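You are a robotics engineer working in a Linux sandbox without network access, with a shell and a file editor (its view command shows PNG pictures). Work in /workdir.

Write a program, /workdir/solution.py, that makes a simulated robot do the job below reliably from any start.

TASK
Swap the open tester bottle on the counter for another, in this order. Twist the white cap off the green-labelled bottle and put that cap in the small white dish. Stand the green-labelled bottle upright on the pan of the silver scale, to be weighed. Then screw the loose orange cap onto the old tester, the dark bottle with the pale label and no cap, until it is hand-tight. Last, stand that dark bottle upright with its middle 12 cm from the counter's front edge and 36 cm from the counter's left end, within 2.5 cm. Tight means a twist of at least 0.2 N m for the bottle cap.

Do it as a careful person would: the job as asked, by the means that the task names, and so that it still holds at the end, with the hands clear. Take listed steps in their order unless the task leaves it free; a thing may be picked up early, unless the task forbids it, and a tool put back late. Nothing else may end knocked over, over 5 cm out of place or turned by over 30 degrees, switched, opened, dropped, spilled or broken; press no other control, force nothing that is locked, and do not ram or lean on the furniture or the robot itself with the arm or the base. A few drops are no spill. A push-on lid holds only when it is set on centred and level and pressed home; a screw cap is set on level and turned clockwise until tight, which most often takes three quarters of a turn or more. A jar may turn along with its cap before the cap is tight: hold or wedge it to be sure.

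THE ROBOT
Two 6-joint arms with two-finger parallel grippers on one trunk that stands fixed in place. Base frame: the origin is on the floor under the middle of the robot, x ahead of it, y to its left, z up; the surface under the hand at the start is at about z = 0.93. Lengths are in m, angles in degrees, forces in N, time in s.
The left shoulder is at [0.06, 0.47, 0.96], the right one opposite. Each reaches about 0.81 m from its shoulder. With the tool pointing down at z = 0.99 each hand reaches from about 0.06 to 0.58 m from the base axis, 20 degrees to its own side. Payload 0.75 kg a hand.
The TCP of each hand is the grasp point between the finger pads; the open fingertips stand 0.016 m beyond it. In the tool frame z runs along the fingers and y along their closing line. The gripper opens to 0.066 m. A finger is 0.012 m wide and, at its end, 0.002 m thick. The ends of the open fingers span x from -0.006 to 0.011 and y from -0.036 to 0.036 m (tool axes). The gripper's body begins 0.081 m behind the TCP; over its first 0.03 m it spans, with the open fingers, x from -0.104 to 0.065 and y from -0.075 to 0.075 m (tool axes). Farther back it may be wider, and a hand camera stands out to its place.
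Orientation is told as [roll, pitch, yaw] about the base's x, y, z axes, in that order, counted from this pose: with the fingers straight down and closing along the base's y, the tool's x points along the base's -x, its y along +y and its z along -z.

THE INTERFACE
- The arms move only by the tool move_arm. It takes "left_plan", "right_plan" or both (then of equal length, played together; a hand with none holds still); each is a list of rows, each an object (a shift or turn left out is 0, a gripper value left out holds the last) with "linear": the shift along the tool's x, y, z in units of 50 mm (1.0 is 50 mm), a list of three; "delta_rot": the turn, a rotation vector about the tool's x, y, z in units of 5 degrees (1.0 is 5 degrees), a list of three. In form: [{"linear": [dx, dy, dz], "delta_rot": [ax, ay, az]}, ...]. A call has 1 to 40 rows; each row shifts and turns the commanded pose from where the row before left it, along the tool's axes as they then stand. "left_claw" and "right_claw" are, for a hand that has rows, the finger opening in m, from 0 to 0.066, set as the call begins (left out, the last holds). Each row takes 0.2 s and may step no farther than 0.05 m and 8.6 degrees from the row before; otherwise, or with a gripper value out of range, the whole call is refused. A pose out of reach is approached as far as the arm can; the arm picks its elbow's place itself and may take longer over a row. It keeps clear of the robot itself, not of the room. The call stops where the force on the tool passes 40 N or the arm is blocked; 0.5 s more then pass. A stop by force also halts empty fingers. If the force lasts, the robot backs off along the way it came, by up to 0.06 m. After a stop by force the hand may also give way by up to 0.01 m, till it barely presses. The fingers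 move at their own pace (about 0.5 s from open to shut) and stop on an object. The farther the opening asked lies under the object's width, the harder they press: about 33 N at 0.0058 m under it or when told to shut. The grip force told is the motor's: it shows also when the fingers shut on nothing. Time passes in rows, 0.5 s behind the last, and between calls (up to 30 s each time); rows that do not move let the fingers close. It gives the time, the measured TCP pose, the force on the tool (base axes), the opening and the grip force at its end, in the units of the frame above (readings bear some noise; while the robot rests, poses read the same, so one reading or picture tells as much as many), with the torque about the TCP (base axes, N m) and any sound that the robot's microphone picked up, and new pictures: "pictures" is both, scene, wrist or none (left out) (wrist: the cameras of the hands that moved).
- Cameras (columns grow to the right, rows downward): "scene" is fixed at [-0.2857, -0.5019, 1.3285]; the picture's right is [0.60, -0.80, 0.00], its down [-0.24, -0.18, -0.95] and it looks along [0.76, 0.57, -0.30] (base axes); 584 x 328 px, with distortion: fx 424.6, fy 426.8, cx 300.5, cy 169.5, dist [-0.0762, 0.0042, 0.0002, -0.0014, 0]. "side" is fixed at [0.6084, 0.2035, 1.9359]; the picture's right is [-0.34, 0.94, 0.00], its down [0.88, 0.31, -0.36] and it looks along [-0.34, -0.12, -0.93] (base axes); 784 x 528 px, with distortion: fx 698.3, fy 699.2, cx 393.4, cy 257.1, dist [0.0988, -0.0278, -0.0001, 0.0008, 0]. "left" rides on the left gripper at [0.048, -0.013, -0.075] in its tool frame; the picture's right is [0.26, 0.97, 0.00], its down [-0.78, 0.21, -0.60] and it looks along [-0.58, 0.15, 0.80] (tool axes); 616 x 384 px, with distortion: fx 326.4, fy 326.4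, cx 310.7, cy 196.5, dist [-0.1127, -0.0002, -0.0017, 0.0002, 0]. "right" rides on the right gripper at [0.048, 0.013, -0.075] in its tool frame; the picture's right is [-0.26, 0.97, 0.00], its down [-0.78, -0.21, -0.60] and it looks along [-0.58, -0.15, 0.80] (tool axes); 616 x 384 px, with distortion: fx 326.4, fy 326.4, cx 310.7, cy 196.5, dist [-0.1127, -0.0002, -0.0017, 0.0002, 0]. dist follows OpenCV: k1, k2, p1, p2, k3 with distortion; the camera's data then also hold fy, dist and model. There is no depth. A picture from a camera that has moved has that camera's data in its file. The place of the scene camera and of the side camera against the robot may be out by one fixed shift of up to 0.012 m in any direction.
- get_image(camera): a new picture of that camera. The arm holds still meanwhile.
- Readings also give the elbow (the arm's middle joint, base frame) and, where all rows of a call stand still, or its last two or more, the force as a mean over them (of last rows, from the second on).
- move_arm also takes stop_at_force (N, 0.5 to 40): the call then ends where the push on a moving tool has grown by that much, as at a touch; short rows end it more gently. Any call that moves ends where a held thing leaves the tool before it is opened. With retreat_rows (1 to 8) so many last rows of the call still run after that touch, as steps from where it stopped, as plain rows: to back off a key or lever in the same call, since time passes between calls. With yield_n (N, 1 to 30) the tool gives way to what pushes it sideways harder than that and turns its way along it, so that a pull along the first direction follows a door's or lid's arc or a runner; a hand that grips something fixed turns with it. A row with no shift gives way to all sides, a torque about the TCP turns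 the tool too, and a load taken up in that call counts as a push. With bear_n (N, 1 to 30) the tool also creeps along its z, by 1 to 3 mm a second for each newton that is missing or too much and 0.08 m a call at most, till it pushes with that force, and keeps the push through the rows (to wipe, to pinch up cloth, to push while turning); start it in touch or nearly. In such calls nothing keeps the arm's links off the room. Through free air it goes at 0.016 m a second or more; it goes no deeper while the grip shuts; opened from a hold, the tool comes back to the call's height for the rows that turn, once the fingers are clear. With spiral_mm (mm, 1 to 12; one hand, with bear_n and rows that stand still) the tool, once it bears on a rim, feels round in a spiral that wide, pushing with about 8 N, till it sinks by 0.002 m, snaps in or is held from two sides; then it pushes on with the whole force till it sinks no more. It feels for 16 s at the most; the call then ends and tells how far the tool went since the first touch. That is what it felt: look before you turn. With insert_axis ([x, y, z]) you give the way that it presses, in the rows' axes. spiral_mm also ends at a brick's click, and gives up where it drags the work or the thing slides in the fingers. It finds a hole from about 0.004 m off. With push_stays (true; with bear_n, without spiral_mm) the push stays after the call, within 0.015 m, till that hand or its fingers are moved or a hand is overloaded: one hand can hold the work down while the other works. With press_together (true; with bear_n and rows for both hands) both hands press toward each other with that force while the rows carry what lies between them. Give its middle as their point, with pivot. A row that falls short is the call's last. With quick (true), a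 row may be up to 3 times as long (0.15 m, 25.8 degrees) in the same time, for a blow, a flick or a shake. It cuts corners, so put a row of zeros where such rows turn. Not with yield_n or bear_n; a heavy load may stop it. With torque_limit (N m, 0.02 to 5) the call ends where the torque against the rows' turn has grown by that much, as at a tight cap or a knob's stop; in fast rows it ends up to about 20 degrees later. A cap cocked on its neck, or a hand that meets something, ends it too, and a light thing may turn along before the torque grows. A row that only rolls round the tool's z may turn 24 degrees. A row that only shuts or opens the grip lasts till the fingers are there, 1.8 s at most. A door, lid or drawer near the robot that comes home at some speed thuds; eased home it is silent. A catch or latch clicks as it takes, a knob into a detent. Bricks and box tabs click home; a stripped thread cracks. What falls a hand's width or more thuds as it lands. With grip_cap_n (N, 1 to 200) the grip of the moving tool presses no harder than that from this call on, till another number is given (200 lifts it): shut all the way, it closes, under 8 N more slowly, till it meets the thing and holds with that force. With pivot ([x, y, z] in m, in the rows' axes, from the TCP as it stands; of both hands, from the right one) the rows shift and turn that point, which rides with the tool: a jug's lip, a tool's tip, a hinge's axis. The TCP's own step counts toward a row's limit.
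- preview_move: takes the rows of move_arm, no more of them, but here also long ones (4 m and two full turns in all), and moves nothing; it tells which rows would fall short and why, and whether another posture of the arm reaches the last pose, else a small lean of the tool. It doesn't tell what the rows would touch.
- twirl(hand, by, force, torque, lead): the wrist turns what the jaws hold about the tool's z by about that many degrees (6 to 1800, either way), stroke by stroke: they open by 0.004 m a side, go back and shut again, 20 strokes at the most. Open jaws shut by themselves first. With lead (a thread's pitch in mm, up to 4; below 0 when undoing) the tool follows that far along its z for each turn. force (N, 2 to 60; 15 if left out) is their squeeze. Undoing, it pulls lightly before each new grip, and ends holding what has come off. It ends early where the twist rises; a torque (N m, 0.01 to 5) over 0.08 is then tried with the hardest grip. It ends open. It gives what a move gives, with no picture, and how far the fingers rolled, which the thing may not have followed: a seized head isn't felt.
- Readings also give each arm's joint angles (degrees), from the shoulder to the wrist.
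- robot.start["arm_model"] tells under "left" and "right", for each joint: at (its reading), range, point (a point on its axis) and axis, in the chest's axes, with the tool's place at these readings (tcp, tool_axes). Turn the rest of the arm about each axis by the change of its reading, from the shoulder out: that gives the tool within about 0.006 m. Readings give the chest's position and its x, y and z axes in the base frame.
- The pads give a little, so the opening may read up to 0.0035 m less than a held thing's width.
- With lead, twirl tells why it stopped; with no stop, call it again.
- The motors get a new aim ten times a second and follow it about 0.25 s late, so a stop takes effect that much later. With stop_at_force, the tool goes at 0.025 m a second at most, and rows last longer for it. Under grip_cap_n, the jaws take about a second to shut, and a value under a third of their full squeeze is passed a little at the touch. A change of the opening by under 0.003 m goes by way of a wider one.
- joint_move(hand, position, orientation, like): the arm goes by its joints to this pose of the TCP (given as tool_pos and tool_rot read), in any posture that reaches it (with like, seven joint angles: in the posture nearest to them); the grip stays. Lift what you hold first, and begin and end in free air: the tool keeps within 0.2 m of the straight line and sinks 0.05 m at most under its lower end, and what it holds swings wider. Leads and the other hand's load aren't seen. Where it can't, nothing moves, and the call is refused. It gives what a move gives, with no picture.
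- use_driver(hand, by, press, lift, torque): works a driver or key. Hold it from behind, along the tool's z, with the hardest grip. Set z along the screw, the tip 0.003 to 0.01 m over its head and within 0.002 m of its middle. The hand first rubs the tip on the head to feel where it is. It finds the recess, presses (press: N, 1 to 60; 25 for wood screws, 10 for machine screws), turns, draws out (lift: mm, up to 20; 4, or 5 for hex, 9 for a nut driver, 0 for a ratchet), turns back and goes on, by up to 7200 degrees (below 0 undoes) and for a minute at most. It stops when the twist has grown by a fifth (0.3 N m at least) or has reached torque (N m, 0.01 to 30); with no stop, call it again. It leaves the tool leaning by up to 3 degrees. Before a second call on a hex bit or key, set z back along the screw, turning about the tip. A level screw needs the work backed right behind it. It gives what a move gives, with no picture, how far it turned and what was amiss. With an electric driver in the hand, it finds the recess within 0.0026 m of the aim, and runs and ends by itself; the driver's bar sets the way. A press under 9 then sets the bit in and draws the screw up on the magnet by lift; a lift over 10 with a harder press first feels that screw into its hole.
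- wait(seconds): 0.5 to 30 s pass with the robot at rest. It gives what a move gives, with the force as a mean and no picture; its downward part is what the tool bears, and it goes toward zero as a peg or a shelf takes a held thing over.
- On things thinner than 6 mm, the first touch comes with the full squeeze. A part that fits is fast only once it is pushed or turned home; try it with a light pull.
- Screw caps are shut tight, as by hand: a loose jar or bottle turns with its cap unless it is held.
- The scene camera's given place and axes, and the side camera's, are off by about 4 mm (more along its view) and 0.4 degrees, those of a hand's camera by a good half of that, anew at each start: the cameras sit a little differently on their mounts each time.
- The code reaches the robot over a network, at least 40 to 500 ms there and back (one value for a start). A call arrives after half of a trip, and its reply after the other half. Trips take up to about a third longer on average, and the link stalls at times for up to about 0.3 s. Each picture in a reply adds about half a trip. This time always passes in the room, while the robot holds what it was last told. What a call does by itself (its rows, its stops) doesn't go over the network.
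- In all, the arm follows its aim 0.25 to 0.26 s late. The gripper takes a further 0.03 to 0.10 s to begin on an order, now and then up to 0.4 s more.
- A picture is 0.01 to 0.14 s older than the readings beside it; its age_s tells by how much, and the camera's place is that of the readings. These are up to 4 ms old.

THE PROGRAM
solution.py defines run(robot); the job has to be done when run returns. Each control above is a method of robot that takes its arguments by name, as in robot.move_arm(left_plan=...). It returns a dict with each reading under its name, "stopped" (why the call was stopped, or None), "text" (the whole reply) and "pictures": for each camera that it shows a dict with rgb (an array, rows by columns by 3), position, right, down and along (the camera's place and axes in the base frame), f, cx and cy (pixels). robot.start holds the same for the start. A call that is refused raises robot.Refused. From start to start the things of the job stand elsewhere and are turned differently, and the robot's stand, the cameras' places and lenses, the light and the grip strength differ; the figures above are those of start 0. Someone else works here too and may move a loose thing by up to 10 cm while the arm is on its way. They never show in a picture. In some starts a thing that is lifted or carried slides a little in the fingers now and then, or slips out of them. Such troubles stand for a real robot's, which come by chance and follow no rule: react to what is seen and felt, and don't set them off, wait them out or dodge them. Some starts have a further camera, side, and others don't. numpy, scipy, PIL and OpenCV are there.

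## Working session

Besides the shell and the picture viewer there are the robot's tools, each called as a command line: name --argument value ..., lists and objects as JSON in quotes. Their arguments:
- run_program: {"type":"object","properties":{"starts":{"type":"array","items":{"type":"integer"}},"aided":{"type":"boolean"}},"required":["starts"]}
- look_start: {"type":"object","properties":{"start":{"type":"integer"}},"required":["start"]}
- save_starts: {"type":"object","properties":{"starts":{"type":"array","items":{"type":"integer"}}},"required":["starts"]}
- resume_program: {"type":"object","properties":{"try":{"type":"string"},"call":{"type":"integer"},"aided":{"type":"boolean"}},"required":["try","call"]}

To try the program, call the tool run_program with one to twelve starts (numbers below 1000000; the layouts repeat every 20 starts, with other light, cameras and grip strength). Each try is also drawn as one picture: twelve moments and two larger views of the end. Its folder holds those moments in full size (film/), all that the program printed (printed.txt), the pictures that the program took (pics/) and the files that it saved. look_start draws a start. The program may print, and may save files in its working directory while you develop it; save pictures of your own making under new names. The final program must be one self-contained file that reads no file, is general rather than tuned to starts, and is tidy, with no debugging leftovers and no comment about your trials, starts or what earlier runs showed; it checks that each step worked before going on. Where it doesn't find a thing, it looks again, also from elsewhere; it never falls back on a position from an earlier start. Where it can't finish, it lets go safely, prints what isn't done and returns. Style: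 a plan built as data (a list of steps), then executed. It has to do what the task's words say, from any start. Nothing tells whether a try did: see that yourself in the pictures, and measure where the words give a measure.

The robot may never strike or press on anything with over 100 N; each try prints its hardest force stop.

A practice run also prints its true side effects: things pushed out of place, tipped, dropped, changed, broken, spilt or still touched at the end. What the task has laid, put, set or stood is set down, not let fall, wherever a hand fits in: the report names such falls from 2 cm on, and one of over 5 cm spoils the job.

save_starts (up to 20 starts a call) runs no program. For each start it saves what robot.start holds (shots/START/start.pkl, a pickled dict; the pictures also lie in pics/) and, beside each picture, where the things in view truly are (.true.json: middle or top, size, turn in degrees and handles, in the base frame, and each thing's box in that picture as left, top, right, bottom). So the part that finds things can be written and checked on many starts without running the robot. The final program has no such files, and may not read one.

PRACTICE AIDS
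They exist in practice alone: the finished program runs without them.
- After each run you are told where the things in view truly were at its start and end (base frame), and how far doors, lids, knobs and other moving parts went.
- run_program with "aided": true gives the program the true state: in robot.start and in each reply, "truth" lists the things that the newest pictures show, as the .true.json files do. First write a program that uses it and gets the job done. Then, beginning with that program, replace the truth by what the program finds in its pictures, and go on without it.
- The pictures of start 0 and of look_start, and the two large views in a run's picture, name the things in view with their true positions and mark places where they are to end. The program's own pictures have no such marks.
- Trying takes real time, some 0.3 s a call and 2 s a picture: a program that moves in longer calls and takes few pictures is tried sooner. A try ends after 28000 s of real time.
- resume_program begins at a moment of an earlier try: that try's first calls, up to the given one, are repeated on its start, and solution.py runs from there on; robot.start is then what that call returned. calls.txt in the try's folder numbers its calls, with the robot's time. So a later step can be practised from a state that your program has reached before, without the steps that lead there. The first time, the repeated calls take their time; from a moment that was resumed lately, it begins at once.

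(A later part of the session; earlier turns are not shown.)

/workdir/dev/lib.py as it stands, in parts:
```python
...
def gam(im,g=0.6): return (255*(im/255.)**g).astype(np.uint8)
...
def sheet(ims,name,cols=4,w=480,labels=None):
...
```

run_program --starts '[1003,2047,3112,4276,5390,6401,7558,8634,9729,10865]'

```text
start 1003: the program ran to its end; ended at 484 s after 266 calls; force stops 0; side effects: none; picture: runs/019_start1003/film.png
truly, at the start (base frame, m): spirulina bottle middle [0.45, -0.16, 0.974], turned -90.0 degrees; bottle cap middle [0.45, -0.16, 1.013], turned -90.0 degrees; sample dish middle [0.32, -0.306, 0.947], turned 12.0 degrees; scale pan top [0.498, 0.02, 0.948], turned -90.0 degrees; lutein bottle middle [0.559, -0.19, 0.979], turned 11.0 degrees; stocking counter top [0.61, -0.602, 0.93], turned -90.0 degrees; scale tare button middle [0.394, -0.035, 0.949], slid to -0.0 (shut 0.0, open 0.002); bottle cap middle [0.57, -0.31, 0.936], turned -90.0 degrees; bottle cap middle [0.545, -0.55, 1.036], turned -30.0 degrees; collagen bottle middle [0.545, -0.55, 0.987], turned -30.0 degrees; bottle cap middle [0.675, -0.28, 1.008], turned 66.0 degrees; bottle cap middle [0.67, -0.43, 1.008], turned -80.0 degrees; sample bottle middle [0.675, -0.28, 0.971], turned 66.0 degrees; scale middle [0.48, 0.02, 0.939], turned -90.0 degrees
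truly, at the end (base frame, m): spirulina bottle middle [0.498, 0.019, 0.992], turned -49.0 degrees; bottle cap middle [0.321, -0.306, 0.946], turned 154.0 degrees; sample dish middle [0.321, -0.306, 0.947], turned 12.0 degrees; scale pan top [0.498, 0.02, 0.948], turned -90.0 degrees; lutein bottle middle [0.349, -0.201, 0.979], turned 40.0 degrees; stocking counter top [0.61, -0.602, 0.93], turned -90.0 degrees; bottle cap middle [0.349, -0.201, 1.025], turned 156.0 degrees; bottle cap middle [0.545, -0.55, 1.036], turned -30.0 degrees; collagen bottle middle [0.545, -0.55, 0.987], turned -30.0 degrees; scale tare button middle [0.394, -0.035, 0.949], slid to -0.0 (shut 0.0, open 0.002); bottle cap middle [0.67, -0.43, 1.008], turned -80.0 degrees; bottle cap middle [0.675, -0.28, 1.008], turned 66.0 degrees; sample bottle middle [0.67, -0.43, 0.971], turned -80.0 degrees; scale middle [0.48, 0.02, 0.939], turned -90.0 degrees; sample bottle middle [0.675, -0.28, 0.971], turned 66.0 degrees; bottle cap middle [0.56, -0.68, 1.016], turned -15.0 degrees
truly, parts that move: scale tare button slides from 0 (shut) to 2 (open) mm: -0 at the start, -0 to -0 on the way, -0 at the end; spray bottle trigger turns from 0 (shut) to 20 (open) degrees: -0 at the start, -0 to -0 on the way, -0 at the end; printer power switch turns from -12 (shut) to 12 (open) degrees: 12 at the start, 12 to 12 on the way, 12 at the end; print button slides from 0 (shut) to 3 (open) mm: -0 at the start, -0 to -0 on the way, -0 at the end; cards drawer slides from 0 (shut) to 400 (open) mm: 0 at the start, 0 to 0 on the way, 0 at the end
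Done.

start 2047: the program ran to its end; ended at 504 s after 278 calls; force stops 0; side effects: none; picture: runs/019_start2047/film.png
truly, at the start (base frame, m): spirulina bottle middle [0.45, 0.24, 0.974], turned -90.0 degrees; bottle cap middle [0.45, 0.24, 1.013], turned -90.0 degrees; sample dish middle [0.464, -0.026, 0.947], turned -163.0 degrees; scale pan top [0.498, 0.42, 0.948], turned -90.0 degrees; lutein bottle middle [0.571, 0.211, 0.979], turned 12.0 degrees; stocking counter top [0.61, -0.201, 0.93], turned -90.0 degrees; scale tare button middle [0.394, 0.365, 0.949], slid to -0.0 (shut 0.0, open 0.002); bottle cap middle [0.54, -0.38, 1.009], turned -60.0 degrees; bottle cap middle [0.535, -0.62, 1.017], turned -70.0 degrees; zinc bottle middle [0.54, -0.38, 0.972], turned -60.0 degrees; scale middle [0.48, 0.42, 0.939], turned -90.0 degrees; fish oil bottle middle [0.535, -0.62, 0.975], turned -70.0 degrees; bottle cap middle [0.56, -0.28, 1.016], turned -15.0 degrees; calcium bottle middle [0.56, -0.28, 0.976], turned -15.0 degrees; bottle cap middle [0.645, -0.37, 1.032], turned 170.0 degrees; bottle cap middle [0.64, -0.59, 1.032], turned -50.0 degrees
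truly, at the end (base frame, m): spirulina bottle middle [0.502, 0.423, 0.992], turned -58.0 degrees; bottle cap middle [0.465, -0.03, 0.946], turned 95.0 degrees; sample dish middle [0.464, -0.028, 0.947], turned -160.0 degrees; scale pan top [0.498, 0.42, 0.948], turned -90.0 degrees; lutein bottle middle [0.345, 0.202, 0.979], turned -13.0 degrees; stocking counter top [0.61, -0.201, 0.93], turned -90.0 degrees; bottle cap middle [0.345, 0.202, 1.025], turned -28.0 degrees; scale tare button middle [0.394, 0.365, 0.949], slid to -0.0 (shut 0.0, open 0.002); scale middle [0.48, 0.42, 0.939], turned -90.0 degrees; bottle cap middle [0.54, -0.38, 1.009], turned -60.0 degrees; zinc bottle middle [0.54, -0.38, 0.972], turned -60.0 degrees; bottle cap middle [0.56, -0.28, 1.016], turned -15.0 degrees; calcium bottle middle [0.56, -0.28, 0.976], turned -15.0 degrees; bottle cap middle [0.545, -0.15, 1.036], turned -30.0 degrees; bottle cap middle [0.645, -0.37, 1.032], turned 170.0 degrees; collagen bottle middle [0.545, -0.15, 0.987], turned -30.0 degrees
truly, parts that move: scale tare button slides from 0 (shut) to 2 (open) mm: -0 at the start, -0 to -0 on the way, -0 at the end; printer power switch turns from -12 (shut) to 12 (open) degrees: 12 at the start, 12 to 12 on the way, 12 at the end; cards drawer slides from 0 (shut) to 400 (open) mm: 0 at the start, 0 to 0 on the way, 0 at the end; print button slides from 0 (shut) to 3 (open) mm: -0 at the start, -0 to -0 on the way, -0 at the end; printer lid turns from 0 (shut) to 105 (open) degrees: -0 at the start, -0 to -0 on the way, -0 at the end; spray bottle trigger turns from 0 (shut) to 20 (open) degrees: -0 at the start, -0 to -0 on the way, -0 at the end
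Done.

start 3112: the program ran to its end; ended at 470 s after 271 calls; force stops 0; side effects: none; picture: runs/019_start3112/film.png
truly, at the start (base frame, m): spirulina bottle middle [0.45, -0.11, 0.974], turned -90.0 degrees; bottle cap middle [0.45, -0.11, 1.013], turned -90.0 degrees; sample dish middle [0.432, -0.268, 0.947], turned 120.0 degrees; scale pan top [0.498, 0.07, 0.948], turned -90.0 degrees; lutein bottle middle [0.576, -0.131, 0.979], turned 166.0 degrees; stocking counter top [0.61, -0.552, 0.93], turned -90.0 degrees; scale tare button middle [0.394, 0.015, 0.949], slid to -0.0 (shut 0.0, open 0.002); bottle cap middle [0.57, -0.26, 0.936], turned -90.0 degrees; scale middle [0.48, 0.07, 0.939], turned -90.0 degrees; bottle cap middle [0.675, -0.23, 1.008], turned 66.0 degrees; bottle cap middle [0.545, -0.5, 1.036], turned -30.0 degrees; sample bottle middle [0.675, -0.23, 0.971], turned 66.0 degrees; collagen bottle middle [0.545, -0.5, 0.987], turned -30.0 degrees
truly, at the end (base frame, m): spirulina bottle middle [0.5, 0.07, 0.992], turned -50.0 degrees; bottle cap middle [0.433, -0.268, 0.946], turned 148.0 degrees; sample dish middle [0.432, -0.268, 0.947], turned 120.0 degrees; scale pan top [0.498, 0.07, 0.948], turned -90.0 degrees; lutein bottle middle [0.35, -0.151, 0.979], turned -173.0 degrees; stocking counter top [0.61, -0.552, 0.93], turned -90.0 degrees; bottle cap middle [0.35, -0.151, 1.025], turned 151.0 degrees; bottle cap middle [0.545, -0.5, 1.036], turned -30.0 degrees; collagen bottle middle [0.545, -0.5, 0.987], turned -30.0 degrees; bottle cap middle [0.56, -0.63, 1.016], turned -15.0 degrees; bottle cap middle [0.67, -0.38, 1.008], turned -80.0 degrees; scale middle [0.48, 0.07, 0.939],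 turned -90.0 degrees; scale tare button middle [0.394, 0.015, 0.949], slid to -0.0 (shut 0.0, open 0.002); bottle cap middle [0.64, -0.54, 1.008], turned 40.0 degrees; calcium bottle middle [0.56, -0.63, 0.976], turned -15.0 degrees; sample bottle middle [0.67, -0.38, 0.971], turned -80.0 degrees
truly, parts that move: scale tare button slides from 0 (shut) to 2 (open) mm: -0 at the start, -0 to -0 on the way, -0 at the end; spray bottle trigger turns from 0 (shut) to 20 (open) degrees: -0 at the start, -0 to -0 on the way, -0 at the end; printer power switch turns from -12 (shut) to 12 (open) degrees: 12 at the start, 12 to 12 on the way, 12 at the end; print button slides from 0 (shut) to 3 (open) mm: -0 at the start, -0 to -0 on the way, -0 at the end; cards drawer slides from 0 (shut) to 400 (open) mm: 0 at the start, 0 to 0 on the way, 0 at the end; printer lid turns from 0 (shut) to 105 (open) degrees: -0 at the start, -0 to -0 on the way, -0 at the end
Trouble with 'bring the dark bottle between the hands': the dark bottle is not where it was.
Done.

start 4276: the program ran to its end; ended at 493 s after 262 calls; force stops 0; side effects: none; picture: runs/019_start4276/film.png
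truly, at the start (base frame, m): spirulina bottle middle [0.45, -0.16, 0.974], turned -90.0 degrees; bottle cap middle [0.45, -0.16, 1.013], turned -90.0 degrees; sample dish middle [0.329, -0.362, 0.947], turned -2.0 degrees; scale pan top [0.498, 0.02, 0.948], turned -90.0 degrees; lutein bottle middle [0.567, -0.185, 0.979], turned -58.0 degrees; stocking counter top [0.61, -0.602, 0.93], turned -90.0 degrees; scale tare button middle [0.394, -0.035, 0.949], slid to -0.0 (shut 0.0, open 0.002); bottle cap middle [0.57, -0.31, 0.936], turned -90.0 degrees; bottle cap middle [0.545, -0.55, 1.036], turned -30.0 degrees; bottle cap middle [0.675, -0.28, 1.008], turned 66.0 degrees; collagen bottle middle [0.545, -0.55, 0.987], turned -30.0 degrees; bottle cap middle [0.67, -0.43, 1.008], turned -80.0 degrees; sample bottle middle [0.675, -0.28, 0.971], turned 66.0 degrees; scale middle [0.48, 0.02, 0.939], turned -90.0 degrees; sample bottle middle [0.67, -0.43, 0.971], turned -80.0 degrees
truly, at the end (base frame, m): spirulina bottle middle [0.5, 0.019, 0.992], turned -49.0 degrees; bottle cap middle [0.33, -0.362, 0.946], turned 144.0 degrees; sample dish middle [0.329, -0.362, 0.947], turned -2.0 degrees; scale pan top [0.498, 0.02, 0.948], turned -90.0 degrees; lutein bottle middle [0.351, -0.202, 0.979], turned -28.0 degrees; stocking counter top [0.61, -0.602, 0.93], turned -90.0 degrees; bottle cap middle [0.351, -0.202, 1.025], turned 155.0 degrees; bottle cap middle [0.545, -0.55, 1.036], turned -30.0 degrees; collagen bottle middle [0.545, -0.55, 0.987], turned -30.0 degrees; scale tare button middle [0.394, -0.035, 0.949], slid to -0.0 (shut 0.0, open 0.002); bottle cap middle [0.67, -0.43, 1.008], turned -80.0 degrees; bottle cap middle [0.675, -0.28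, 1.008], turned 66.0 degrees; sample bottle middle [0.67, -0.43, 0.971], turned -80.0 degrees; sample bottle middle [0.675, -0.28, 0.971], turned 66.0 degrees; bottle cap middle [0.64, -0.59, 1.008], turned 40.0 degrees; bottle cap middle [0.56, -0.68, 1.016], turned -15.0 degrees
truly, parts that move: scale tare button slides from 0 (shut) to 2 (open) mm: -0 at the start, -0 to -0 on the way, -0 at the end; spray bottle trigger turns from 0 (shut) to 20 (open) degrees: -0 at the start, -0 to -0 on the way, -0 at the end; printer power switch turns from -12 (shut) to 12 (open) degrees: 12 at the start, 12 to 12 on the way, 12 at the end; print button slides from 0 (shut) to 3 (open) mm: -0 at the start, -0 to -0 on the way, -0 at the end; cards drawer slides from 0 (shut) to 400 (open) mm: 0 at the start, 0 to 0 on the way, 0 at the end
Done.

start 5390: the program ran to its end; ended at 541 s after 266 calls; force stops 0; side effects: none; picture: runs/019_start5390/film.png
truly, at the start (base frame, m): spirulina bottle middle [0.5, -0.11, 0.974], turned -90.0 degrees; bottle cap middle [0.5, -0.11, 1.013], turned -90.0 degrees; sample dish middle [0.425, -0.279, 0.947], turned 137.0 degrees; scale pan top [0.548, 0.07, 0.948], turned -90.0 degrees; lutein bottle middle [0.61, -0.15, 0.979], turned -90.0 degrees; stocking counter top [0.66, -0.551, 0.93], turned -90.0 degrees; scale tare button middle [0.444, 0.015, 0.949], slid to -0.0 (shut 0.0, open 0.002); bottle cap middle [0.62, -0.26, 0.936], turned -90.0 degrees; scale middle [0.53, 0.07, 0.939], turned -90.0 degrees; bottle cap middle [0.595, -0.5, 1.036], turned -30.0 degrees
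truly, at the end (base frame, m): spirulina bottle middle [0.547, 0.069, 0.992], turned -52.0 degrees; bottle cap middle [0.425, -0.279, 0.946], turned 146.0 degrees; sample dish middle [0.425, -0.279, 0.947], turned 137.0 degrees; scale pan top [0.548, 0.07, 0.948], turned -90.0 degrees; lutein bottle middle [0.399, -0.151, 0.979], turned -68.0 degrees; stocking counter top [0.66, -0.551, 0.93], turned -90.0 degrees; bottle cap middle [0.399, -0.151, 1.025], turned 145.0 degrees; bottle cap middle [0.595, -0.5, 1.036], turned -30.0 degrees; collagen bottle middle [0.595, -0.5, 0.987], turned -30.0 degrees; scale tare button middle [0.444, 0.015, 0.949], slid to -0.0 (shut 0.0, open 0.002); scale middle [0.53, 0.07, 0.939], turned -90.0 degrees; bottle cap middle [0.61, -0.63, 1.016], turned -15.0 degrees; bottle cap middle [0.72, -0.38, 1.008], turned -80.0 degrees
truly, parts that move: scale tare button slides from 0 (shut) to 2 (open) mm: -0 at the start, -0 to -0 on the way, -0 at the end; spray bottle trigger turns from 0 (shut) to 20 (open) degrees: -0 at the start, -0 to -0 on the way, -0 at the end; printer power switch turns from -12 (shut) to 12 (open) degrees: 12 at the start, 12 to 12 on the way, 12 at the end; print button slides from 0 (shut) to 3 (open) mm: -0 at the start, -0 to -0 on the way, -0 at the end; cards drawer slides from 0 (shut) to 400 (open) mm: 0 at the start, 0 to 0 on the way, 0 at the end
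Done.

start 6401: the program ran to its end; ended at 507 s after 305 calls; force stops 0; side effects: none; picture: runs/019_start6401/film.png
truly, at the start (base frame, m): spirulina bottle middle [0.45, -0.11, 0.974], turned -90.0 degrees; bottle cap middle [0.45, -0.11, 1.013], turned -90.0 degrees; sample dish middle [0.429, -0.285, 0.947], turned -2.0 degrees; scale pan top [0.498, 0.07, 0.948], turned -90.0 degrees; lutein bottle middle [0.552, -0.138, 0.979], turned 135.0 degrees; stocking counter top [0.61, -0.552, 0.93], turned -90.0 degrees; bottle cap middle [0.545, -0.5, 1.036], turned -30.0 degrees; bottle cap middle [0.57, -0.26, 0.936], turned -90.0 degrees; collagen bottle middle [0.545, -0.5, 0.987], turned -30.0 degrees; scale tare button middle [0.394, 0.015, 0.949], slid to -0.0 (shut 0.0, open 0.002); bottle cap middle [0.675, -0.23, 1.008], turned 66.0 degrees; bottle cap middle [0.67, -0.38, 1.008], turned -80.0 degrees; sample bottle middle [0.675, -0.23, 0.971], turned 66.0 degrees; sample bottle middle [0.67, -0.38, 0.971], turned -80.0 degrees
truly, at the end (base frame, m): spirulina bottle middle [0.5, 0.068, 0.992], turned -49.0 degrees; bottle cap middle [0.43, -0.284, 0.946], turned 147.0 degrees; sample dish middle [0.429, -0.285, 0.947], turned -2.0 degrees; scale pan top [0.498, 0.07, 0.948], turned -90.0 degrees; lutein bottle middle [0.348, -0.153, 0.979], turned 164.0 degrees; bottle cap middle [0.348, -0.153, 1.024], turned 143.0 degrees; bottle cap middle [0.545, -0.5, 1.036], turned -30.0 degrees; collagen bottle middle [0.545, -0.5, 0.987], turned -30.0 degrees; scale middle [0.48, 0.07, 0.939], turned -90.0 degrees; bottle cap middle [0.56, -0.63, 1.016], turned -15.0 degrees; bottle cap middle [0.67, -0.38, 1.008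], turned -80.0 degrees; scale tare button middle [0.394, 0.015, 0.949], slid to -0.0 (shut 0.0, open 0.002); calcium bottle middle [0.56, -0.63, 0.976], turned -15.0 degrees; sample bottle middle [0.67, -0.38, 0.971], turned -80.0 degrees; bottle cap middle [0.675, -0.23, 1.008], turned 66.0 degrees; sample bottle middle [0.675, -0.23, 0.971], turned 66.0 degrees
truly, parts that move: scale tare button slides from 0 (shut) to 2 (open) mm: -0 at the start, -0 to -0 on the way, -0 at the end; spray bottle trigger turns from 0 (shut) to 20 (open) degrees: -0 at the start, -0 to -0 on the way, -0 at the end; printer power switch turns from -12 (shut) to 12 (open) degrees: 12 at the start, 12 to 12 on the way, 12 at the end; print button slides from 0 (shut) to 3 (open) mm: -0 at the start, -0 to -0 on the way, -0 at the end; cards drawer slides from 0 (shut) to 400 (open) mm: 0 at the start, 0 to 0 on the way, 0 at the end
Trouble with 'hold the dark bottle': the dark bottle is not where it was.
Done.

start 7558: the program ran to its end; ended at 481 s after 270 calls; force stops 0; side effects: none; picture: runs/019_start7558/film.png
truly, at the start (base frame, m): spirulina bottle middle [0.45, -0.11, 0.974], turned -90.0 degrees; bottle cap middle [0.45, -0.11, 1.013], turned -90.0 degrees; sample dish middle [0.401, -0.332, 0.947], turned -144.0 degrees; scale pan top [0.498, 0.07, 0.948], turned -90.0 degrees; lutein bottle middle [0.57, -0.145, 0.979], turned 56.0 degrees; stocking counter top [0.61, -0.552, 0.93], turned -90.0 degrees; bottle cap middle [0.545, -0.5, 1.036], turned -30.0 degrees; bottle cap middle [0.57, -0.26, 0.936], turned -90.0 degrees; collagen bottle middle [0.545, -0.5, 0.987], turned -30.0 degrees; scale tare button middle [0.394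, 0.015, 0.949], slid to -0.0 (shut 0.0, open 0.002); bottle cap middle [0.675, -0.23, 1.008], turned 66.0 degrees; bottle cap middle [0.67, -0.38, 1.008], turned -80.0 degrees; sample bottle middle [0.675, -0.23, 0.971], turned 66.0 degrees; sample bottle middle [0.67, -0.38, 0.971], turned -80.0 degrees
truly, at the end (base frame, m): spirulina bottle middle [0.499, 0.07, 0.992], turned -54.0 degrees; bottle cap middle [0.401, -0.331, 0.946], turned 141.0 degrees; sample dish middle [0.401, -0.332, 0.947], turned -144.0 degrees; scale pan top [0.498, 0.07, 0.948], turned -90.0 degrees; lutein bottle middle [0.35, -0.151, 0.979], turned 84.0 degrees; stocking counter top [0.61, -0.552, 0.93], turned -90.0 degrees; bottle cap middle [0.35, -0.151, 1.025], turned 152.0 degrees; bottle cap middle [0.545, -0.5, 1.036], turned -30.0 degrees; collagen bottle middle [0.545, -0.5, 0.987], turned -30.0 degrees; bottle cap middle [0.67, -0.38, 1.008], turned -80.0 degrees; bottle cap middle [0.56, -0.63, 1.016], turned -15.0 degrees; scale middle [0.48, 0.07, 0.939], turned -90.0 degrees; scale tare button middle [0.394, 0.015, 0.949], slid to -0.0 (shut 0.0, open 0.002); bottle cap middle [0.64, -0.54, 1.008], turned 40.0 degrees; sample bottle middle [0.67, -0.38, 0.971], turned -80.0 degrees; calcium bottle middle [0.56, -0.63, 0.976], turned -15.0 degrees
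truly, parts that move: scale tare button slides from 0 (shut) to 2 (open) mm: -0 at the start, -0 to -0 on the way, -0 at the end; spray bottle trigger turns from 0 (shut) to 20 (open) degrees: -0 at the start, -0 to -0 on the way, -0 at the end; printer power switch turns from -12 (shut) to 12 (open) degrees: 12 at the start, 12 to 12 on the way, 12 at the end; print button slides from 0 (shut) to 3 (open) mm: -0 at the start, -0 to -0 on the way, -0 at the end; cards drawer slides from 0 (shut) to 400 (open) mm: 0 at the start, 0 to 0 on the way, 0 at the end
Done.

start 8634: the program ran to its end; ended at 480 s after 277 calls; force stops 0; side effects: none; picture: runs/019_start8634/film.png
truly, at the start (base frame, m): spirulina bottle middle [0.45, -0.11, 0.974], turned -90.0 degrees; bottle cap middle [0.45, -0.11, 1.013], turned -90.0 degrees; sample dish middle [0.424, -0.284, 0.947], turned -83.0 degrees; scale pan top [0.498, 0.07, 0.948], turned -90.0 degrees; lutein bottle middle [0.545, -0.149, 0.979], turned -51.0 degrees; stocking counter top [0.61, -0.552, 0.93], turned -90.0 degrees; scale tare button middle [0.394, 0.015, 0.949], slid to -0.0 (shut 0.0, open 0.002); bottle cap middle [0.57, -0.26, 0.936], turned -90.0 degrees; bottle cap middle [0.545, -0.5, 1.036], turned -30.0 degrees; scale middle [0.48, 0.07, 0.939], turned -90.0 degrees; bottle cap middle [0.675, -0.23, 1.008], turned 66.0 degrees; collagen bottle middle [0.545, -0.5, 0.987], turned -30.0 degrees; sample bottle middle [0.675, -0.23, 0.971], turned 66.0 degrees; bottle cap middle [0.67, -0.38, 1.008], turned -80.0 degrees
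truly, at the end (base frame, m): spirulina bottle middle [0.501, 0.07, 0.992], turned -49.0 degrees; bottle cap middle [0.422, -0.283, 0.946], turned 146.0 degrees; sample dish middle [0.424, -0.284, 0.947], turned -83.0 degrees; scale pan top [0.498, 0.07, 0.948], turned -90.0 degrees; lutein bottle middle [0.349, -0.15, 0.979], turned -25.0 degrees; stocking counter top [0.61, -0.552, 0.93], turned -90.0 degrees; bottle cap middle [0.349, -0.15, 1.025], turned 151.0 degrees; bottle cap middle [0.545, -0.5, 1.036], turned -30.0 degrees; collagen bottle middle [0.545, -0.5, 0.987], turned -30.0 degrees; bottle cap middle [0.56, -0.63, 1.016], turned -15.0 degrees; scale middle [0.48, 0.07, 0.939], turned -90.0 degrees; bottle cap middle [0.67, -0.38, 1.008], turned -80.0 degrees; scale tare button middle [0.394, 0.015, 0.949], slid to -0.0 (shut 0.0, open 0.002); bottle cap middle [0.64, -0.54, 1.008], turned 40.0 degrees; sample bottle middle [0.67, -0.38, 0.971], turned -80.0 degrees; calcium bottle middle [0.56, -0.63, 0.976], turned -15.0 degrees
truly, parts that move: scale tare button slides from 0 (shut) to 2 (open) mm: -0 at the start, -0 to -0 on the way, -0 at the end; spray bottle trigger turns from 0 (shut) to 20 (open) degrees: -0 at the start, -0 to -0 on the way, -0 at the end; printer power switch turns from -12 (shut) to 12 (open) degrees: 12 at the start, 12 to 12 on the way, 12 at the end; print button slides from 0 (shut) to 3 (open) mm: -0 at the start, -0 to -0 on the way, -0 at the end; cards drawer slides from 0 (shut) to 400 (open) mm: 0 at the start, 0 to 0 on the way, 0 at the end
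Done.

start 9729: the program ran to its end; ended at 572 s after 282 calls; force stops 0; side effects: none; picture: runs/019_start9729/film.png
truly, at the start (base frame, m): spirulina bottle middle [0.5, -0.11, 0.974], turned -90.0 degrees; bottle cap middle [0.5, -0.11, 1.013], turned -90.0 degrees; sample dish middle [0.482, -0.323, 0.947], turned 52.0 degrees; scale pan top [0.548, 0.07, 0.948], turned -90.0 degrees; lutein bottle middle [0.592, -0.145, 0.979], turned -141.0 degrees; stocking counter top [0.66, -0.552, 0.93], turned -90.0 degrees; scale tare button middle [0.444, 0.015, 0.949], slid to -0.0 (shut 0.0, open 0.002); bottle cap middle [0.62, -0.26, 0.936], turned -90.0 degrees; scale middle [0.53, 0.07, 0.939], turned -90.0 degrees; bottle cap middle [0.595, -0.5, 1.036], turned -30.0 degrees
truly, at the end (base frame, m): spirulina bottle middle [0.551, 0.07, 0.992], turned -53.0 degrees; bottle cap middle [0.482, -0.322, 0.946], turned 140.0 degrees; sample dish middle [0.482, -0.323, 0.947], turned 52.0 degrees; scale pan top [0.548, 0.07, 0.948], turned -90.0 degrees; lutein bottle middle [0.397, -0.151, 0.979], turned -114.0 degrees; stocking counter top [0.66, -0.552, 0.93], turned -90.0 degrees; bottle cap middle [0.397, -0.151, 1.025], turned 146.0 degrees; bottle cap middle [0.595, -0.5, 1.036], turned -30.0 degrees; collagen bottle middle [0.595, -0.5, 0.987], turned -30.0 degrees; scale tare button middle [0.444, 0.015, 0.949], slid to -0.0 (shut 0.0, open 0.002); scale middle [0.53, 0.07, 0.939], turned -90.0 degrees; bottle cap middle [0.61, -0.63, 1.016], turned -15.0 degrees; bottle cap middle [0.72, -0.38, 1.008], turned -80.0 degrees; calcium bottle middle [0.61, -0.63, 0.976], turned -15.0 degrees
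truly, parts that move: scale tare button slides from 0 (shut) to 2 (open) mm: -0 at the start, -0 to -0 on the way, -0 at the end; spray bottle trigger turns from 0 (shut) to 20 (open) degrees: -0 at the start, -0 to -0 on the way, -0 at the end; printer power switch turns from -12 (shut) to 12 (open) degrees: 12 at the start, 12 to 12 on the way, 12 at the end; print button slides from 0 (shut) to 3 (open) mm: -0 at the start, -0 to -0 on the way, -0 at the end; cards drawer slides from 0 (shut) to 400 (open) mm: 0 at the start, 0 to 0 on the way, 0 at the end
Trouble with 'bring the dark bottle between the hands': the dark bottle is not where it was.
Done.

start 10865: the program ran to its end; ended at 551 s after 277 calls; force stops 0; side effects: none; picture: runs/019_start10865/film.png
truly, at the start (base frame, m): spirulina bottle middle [0.45, -0.11, 0.974], turned -90.0 degrees; bottle cap middle [0.45, -0.11, 1.013], turned -90.0 degrees; sample dish middle [0.397, -0.266, 0.947], turned -6.0 degrees; scale pan top [0.498, 0.07, 0.948], turned -90.0 degrees; lutein bottle middle [0.542, -0.151, 0.979], turned -19.0 degrees; stocking counter top [0.61, -0.552, 0.93], turned -90.0 degrees; scale tare button middle [0.394, 0.015, 0.949], slid to -0.0 (shut 0.0, open 0.002); bottle cap middle [0.57, -0.26, 0.936], turned -90.0 degrees; scale middle [0.48, 0.07, 0.939], turned -90.0 degrees; bottle cap middle [0.675, -0.23, 1.008], turned 66.0 degrees; bottle cap middle [0.545, -0.5, 1.036], turned -30.0 degrees; sample bottle middle [0.675, -0.23, 0.971], turned 66.0 degrees; collagen bottle middle [0.545, -0.5, 0.987], turned -30.0 degrees; bottle cap middle [0.67, -0.38, 1.008], turned -80.0 degrees
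truly, at the end (base frame, m): spirulina bottle middle [0.499, 0.071, 0.992], turned -50.0 degrees; bottle cap middle [0.398, -0.263, 0.946], turned 151.0 degrees; sample dish middle [0.397, -0.266, 0.947], turned -6.0 degrees; scale pan top [0.498, 0.07, 0.948], turned -90.0 degrees; lutein bottle middle [0.349, -0.151, 0.979], turned 7.0 degrees; stocking counter top [0.61, -0.552, 0.93], turned -90.0 degrees; bottle cap middle [0.349, -0.151, 1.024], turned 144.0 degrees; bottle cap middle [0.545, -0.5, 1.036], turned -30.0 degrees; collagen bottle middle [0.545, -0.5, 0.987], turned -30.0 degrees; bottle cap middle [0.67, -0.38, 1.008], turned -80.0 degrees; bottle cap middle [0.56, -0.63, 1.016], turned -15.0 degrees; scale middle [0.48, 0.07, 0.939], turned -90.0 degrees; scale tare button middle [0.394, 0.015, 0.949], slid to -0.0 (shut 0.0, open 0.002); bottle cap middle [0.64, -0.54, 1.008], turned 40.0 degrees; sample bottle middle [0.67, -0.38, 0.971], turned -80.0 degrees; calcium bottle middle [0.56, -0.63, 0.976], turned -15.0 degrees
truly, parts that move: scale tare button slides from 0 (shut) to 2 (open) mm: -0 at the start, -0 to -0 on the way, -0 at the end; spray bottle trigger turns from 0 (shut) to 20 (open) degrees: -0 at the start, -0 to -0 on the way, -0 at the end; printer power switch turns from -12 (shut) to 12 (open) degrees: 12 at the start, 12 to 12 on the way, 12 at the end; print button slides from 0 (shut) to 3 (open) mm: -0 at the start, -0 to -0 on the way, -0 at the end; cards drawer slides from 0 (shut) to 400 (open) mm: 0 at the start, 0 to 0 on the way, 0 at the end
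Done.
```

View /workdir/runs/019_start6401/film.png

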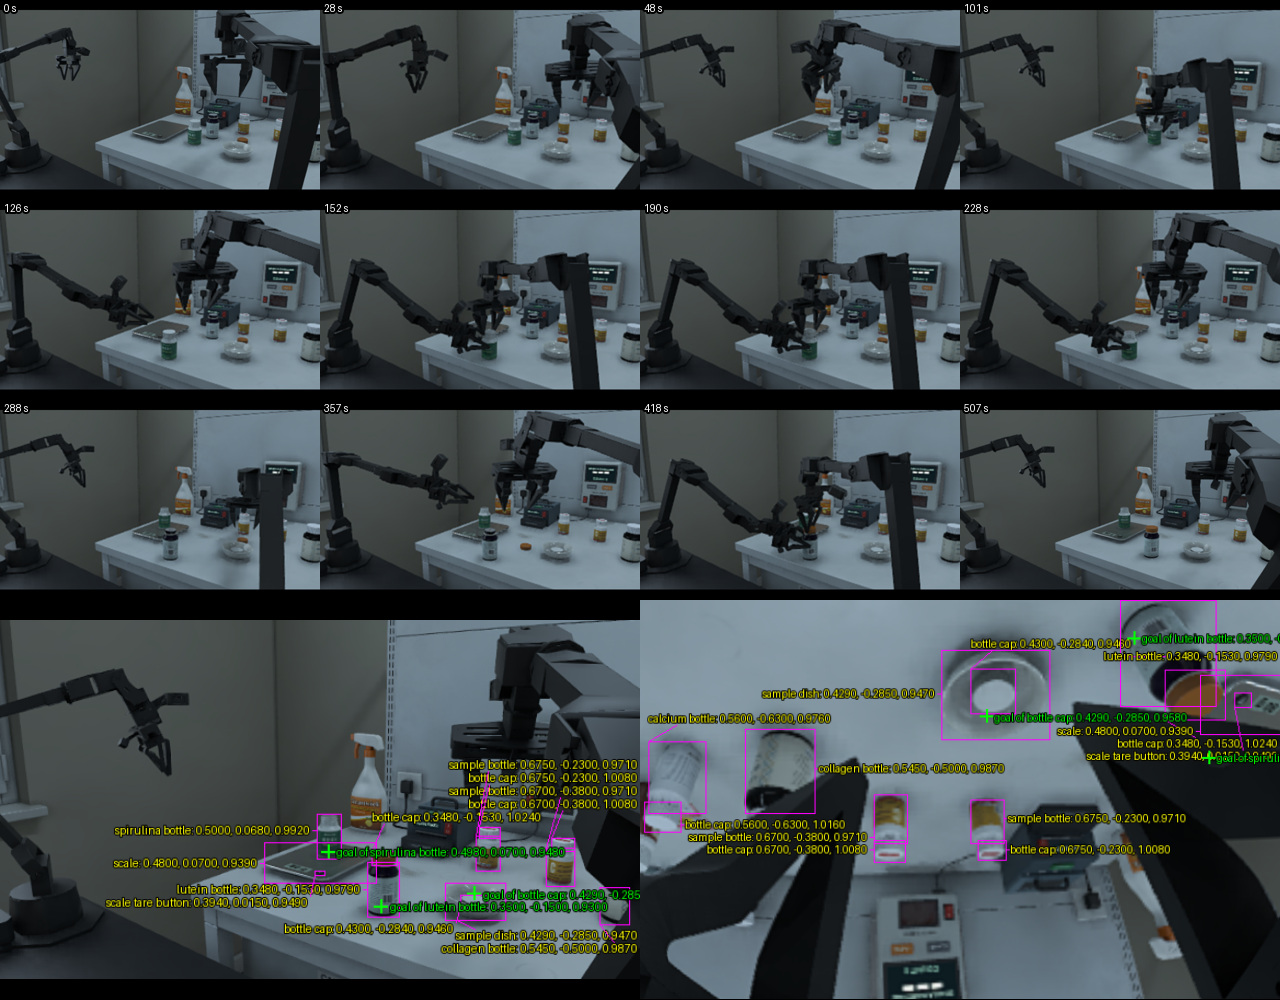

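```bash
cd /workdir; ls runs/019_start2047 runs/019_start2047/film; head -c 600 runs/019_start2047/calls.txt; grep -l -i -E "thud|crack|click" runs/019_*/calls.txt
```

```text
runs/019_start2047:
calls.txt
film
film.png
pics
printed.txt
solution.py

runs/019_start2047/film:
00_0s.png
01_29s.png
02_50s.png
03_105s.png
04_132s.png
05_158s.png
06_196s.png
07_233s.png
08_290s.png
09_359s.png
10_423s.png
11_504s.png
1 1.0 s move_arm
2 2.4 s joint_move
3 3.6 s move_arm
4 4.7 s move_arm
5 6.1 s joint_move
6 7.6 s move_arm
7 9.7 s move_arm
8 10.6 s move_arm
9 13.4 s move_arm
10 14.3 s move_arm
11 17.6 s move_arm
12 18.4 s move_arm
13 21.4 s move_arm
14 22.3 s move_arm
15 25.1 s move_arm
16 26.0 s move_arm
17 29.3 s move_arm
18 30.1 s move_arm
19 32.8 s move_arm
20 33.6 s move_arm
21 36.6 s move_arm
22 38.7 s move_arm
23 39.6 s move_arm
24 42.5 s move_arm
25 43.3 s move_arm
26 46.6 s move_arm
27 47.5 s move_arm
28 50.5 s move_arm
29 51.4 s move_arm
30 54.2 s move_arm
31 55.1 s move_arm
32 58.3 s move_arm
33 5
```

```bash
cd /workdir && python3 - <<'EOF'
import sys;sys.path.insert(0,'/workdir/dev')
import lib,glob,cv2
D=sorted(glob.glob('runs/019_*'),key=lambda d:int(d.split('start')[1])); ims=[]
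for d in D:
    im=cv2.imread(sorted(glob.glob(d+'/film/*.png'))[-1])[:,:,::-1]; h,w=im.shape[:2]
    ims.append(lib.gam(im[int(h*.42):int(h*.95),int(w*.12):int(w*.92)],.8))
lib.sheet(ims,'a',3,520,[d.split('start')[1] for d in D])
EOF
```

```text
(no output)
```

View /workdir/v/a.png

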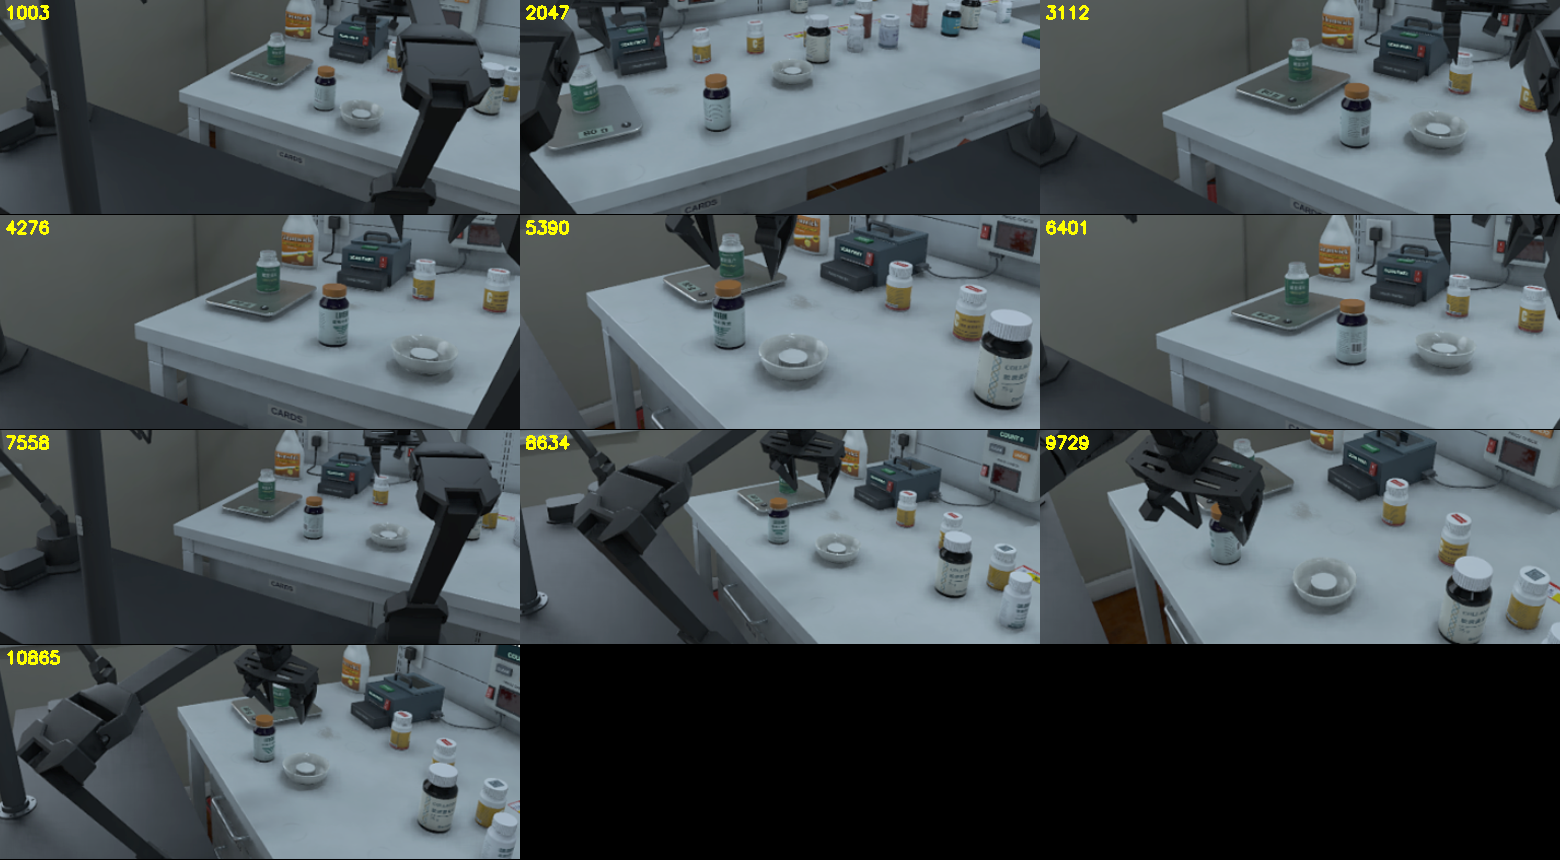

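```bash
cd /workdir; cmp solution.py /tmp/clean_019.py && echo same_as_tested; wc -l solution.py; python3 -m py_compile solution.py && echo compiles; grep -nE "truth|open\(|pickle|imwrite|np\.save|np\.load|TODO|DEBUG" solution.py; grep -nE "^import|^from" solution.py; ls; ls -d */ | head -50
```

```text
same_as_tested
1780 solution.py
compiles
8:from dataclasses import dataclass, field, replace
9:from typing import Callable
11:import cv2
12:import numpy as np
13:from scipy.ndimage import binary_closing, distance_transform_edt, maximum_filter1d
14:from scipy.spatial.distance import cdist
15:from scipy.spatial.transform import Rotation
__pycache__
dev
pics
runs
shots
solution.py
src
start0
v
__pycache__/
dev/
pics/
runs/
shots/
src/
start0/
v/
```

```bash
cd /workdir; grep -nE "#" solution.py | head -80; echo ----; tail -90 solution.py
```

```text
76:# ---------------------------------------------------------------- what the things look like
78:LIGHT, GREEN, WARM = range(3)  # picture channels: brightness, green less red, red less blue
81:STEEP = 74  # degrees: a wall seen from higher up than this shows no edges
212:# The dark bottle: its label's two edges and the white flange under its thread; open, the flange's top and the pale seal.
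249:# The counter's origin is its front left corner; its top lies ahead and to the right of that.
277:# The gripper's body in the tool's axes: the rail, the hand camera, the block opposite to it and the wrist.
315:# ---------------------------------------------------------------- the joint estimate
607:# ---------------------------------------------------------------- the arms
609:JOINTS = [0, 1, 3, 4, 5, 6]  # of the seven readings; the third is no real joint
610:JOINT_OFFSET = np.array([0.6, 0.8, 1.0, 2.0, 2.0, 3.0]) * DEG  # spreads of the readings' errors
611:JOINT_SAG = np.array([0.15, 0.3, 1.0, 1.0]) * DEG  # of the second to fifth joint, for each N m of weight
613:# Friction leaves a joint behind its aim by about this much, moving down and up its scale,
614:# and the shoulder by more for each N m that it bears.
619:SPARE = 0.018  # the arm is never stretched closer than this to its full length
862:# ---------------------------------------------------------------- the things and where they are
866:# Spreads of a pose's turn and shift: standing, lying anyhow on the counter, and as one uncalibrated picture shows it.
870:# The same in the tool's axes, of a thing that has just been gripped and of one that has been carried.
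1159:# ---------------------------------------------------------------- taking, carrying and setting down
1161:CRUISE_Z = COUNTER_Z + 0.18  # with the TCP this high, the fingers pass over everything
1162:SKIM_Z = COUNTER_Z + 0.135  # and this high, level fingers are just above the bottles
1165:SAG = 0.008  # allowance for a carried thing that hangs lower than thought
1442:# ---------------------------------------------------------------- the job
1444:# Survey views: degrees inward of straight ahead, distance of the point looked at, the hand's tilt and spin in degrees.
1450:THREAD_RISE = 0.0045  # how far a cap rises from tight to free
1452:WHITE_GRIP_Z, ORANGE_GRIP_Z = 0.097, 0.107  # the twister's TCP above the bottle's foot
1453:TIGHT = 0.33  # N m beyond the drag of a free turn: the 0.2 asked for, with a margin for the reading's noise
1454:LEAST_TURN = 170 * DEG  # a cap that binds sooner than this sits cocked
1670:        for radius in 0, 0.002, 0.0035, 0.005:  # a cap that stays on the rim is rubbed round till it drops
1722:# ---------------------------------------------------------------- the plan
1730:    asked: bool = False  # one of the task's own steps, not only a means to one
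----
            while angle < STROKE - DEG and twist < TIGHT:
                angle = min(angle + (15 if twist < TIGHT / 4 else 5) * DEG, STROKE)
                self.spin_to(grasp.spin + angle)
                self.felt.append(arm.moment[2])
                twist = max(arm.moment[2] - np.clip(np.median(self.felt), 0.07, 0.2), 0.9 * twist)
            self.turned += angle
            if twist >= TIGHT and self.turned < LEAST_TURN:
                self.undo(bottle, world.orange, ORANGE_CAP_Z, [ORANGE_GRIP_Z] * 8, 2)
                raise Trouble("the orange cap sat cocked on the neck")
            if twist >= TIGHT:
                self.tight = True
                return draw_back(arm, grasp.hover)
            if count >= 8 and twist < TIGHT / 3 and self.comes_off(bottle, world.orange, ORANGE_CAP_Z):
                raise Trouble("the orange cap did not catch the thread")
            self.regrip(bottle, grasp, world.orange)
        draw_back(arm, grasp.hover)
        raise Trouble("the orange cap does not get tight")

    def let_go_safely(self):
        for arm in self.twister, *self.world.arms:
            try:
                if arm and arm.load:
                    put_aside(self.world, arm.load)
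                elif arm and arm.opening < OPEN - 0.003:
                    draw_back(arm, 0.05)
                if arm:
                    park(arm)
            except Trouble as trouble:
                print(f"While letting go: {trouble}.")


# ---------------------------------------------------------------- the plan

@dataclass
class Step:
    name: str
    act: Callable
    done: Callable
    tries: int = 5
    asked: bool = False  # one of the task's own steps, not only a means to one


def make_plan(job):
    """The steps in their order. The first one that is not done comes next, so a mishap leads back to what mends it."""
    world = job.world
    green, dark, white, orange = world.green, world.dark, world.white, world.orange

    def opened():
        return green.shape is GREEN_BODY

    def cap_is_on():
        return dark.shape is DARK_CAPPED

    return [
        Step("find the things and the counter's corner", job.survey, lambda: job.surveyed, 2),
        Step("see where a thing has got to", job.find_again, lambda: not job.lost_things(), 8),
        Step("bring the green-labelled bottle between the hands", lambda: job.bring_to_work(green, world.dish),
             lambda: opened() or job.at_work(green)),
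        Step("hold the green-labelled bottle", lambda: job.hold(green), lambda: opened() or green.arm),
        Step("twist the white cap off", job.uncap, opened, asked=True),
        Step("put the white cap in the dish", job.cap_to_dish, lambda: white.rests_at(job.dish_floor(), 0.033), asked=True),
        Step("stand the green-labelled bottle on the pan", lambda: job.stand(green, job.pan()),
             lambda: green.rests_at(job.pan(), 0.02), asked=True),
        Step("bring the dark bottle between the hands", lambda: job.bring_to_work(dark, orange if orange.base else dark),
             lambda: job.tight or job.at_work(dark)),
        Step("bring the orange cap within reach", job.fetch_cap, lambda: cap_is_on() or job.cap_at_hand()),
        Step("hold the dark bottle", lambda: job.hold(dark), lambda: job.tight or dark.arm),
        Step("set the orange cap on the dark bottle", job.set_cap_on, cap_is_on, 7),
        Step("screw the orange cap tight", job.tighten, lambda: job.tight, asked=True),
        Step("stand the dark bottle in its place", lambda: job.stand(dark, job.goal()),
             lambda: dark.rests_at(job.goal(), 0.012), asked=True),
        Step("take the hands clear", lambda: make_room(world), lambda: all(map(parked, world.arms))),
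    ]


def run(robot):
    job = Job(robot)
    plan = make_plan(job)
    while step := next((step for step in plan if not step.done()), None):
        if not step.tries:
            job.let_go_safely()
            undone = [each.name for each in plan if each is step or each.asked and not (job.surveyed and each.done())]
            print("Not done: " + "; ".join(undone) + ".")
            return
        step.tries -= 1
        try:
            step.act()
        except Trouble as trouble:
            print(f"Trouble with '{step.name}': {trouble}.")
    print("Done.")
```

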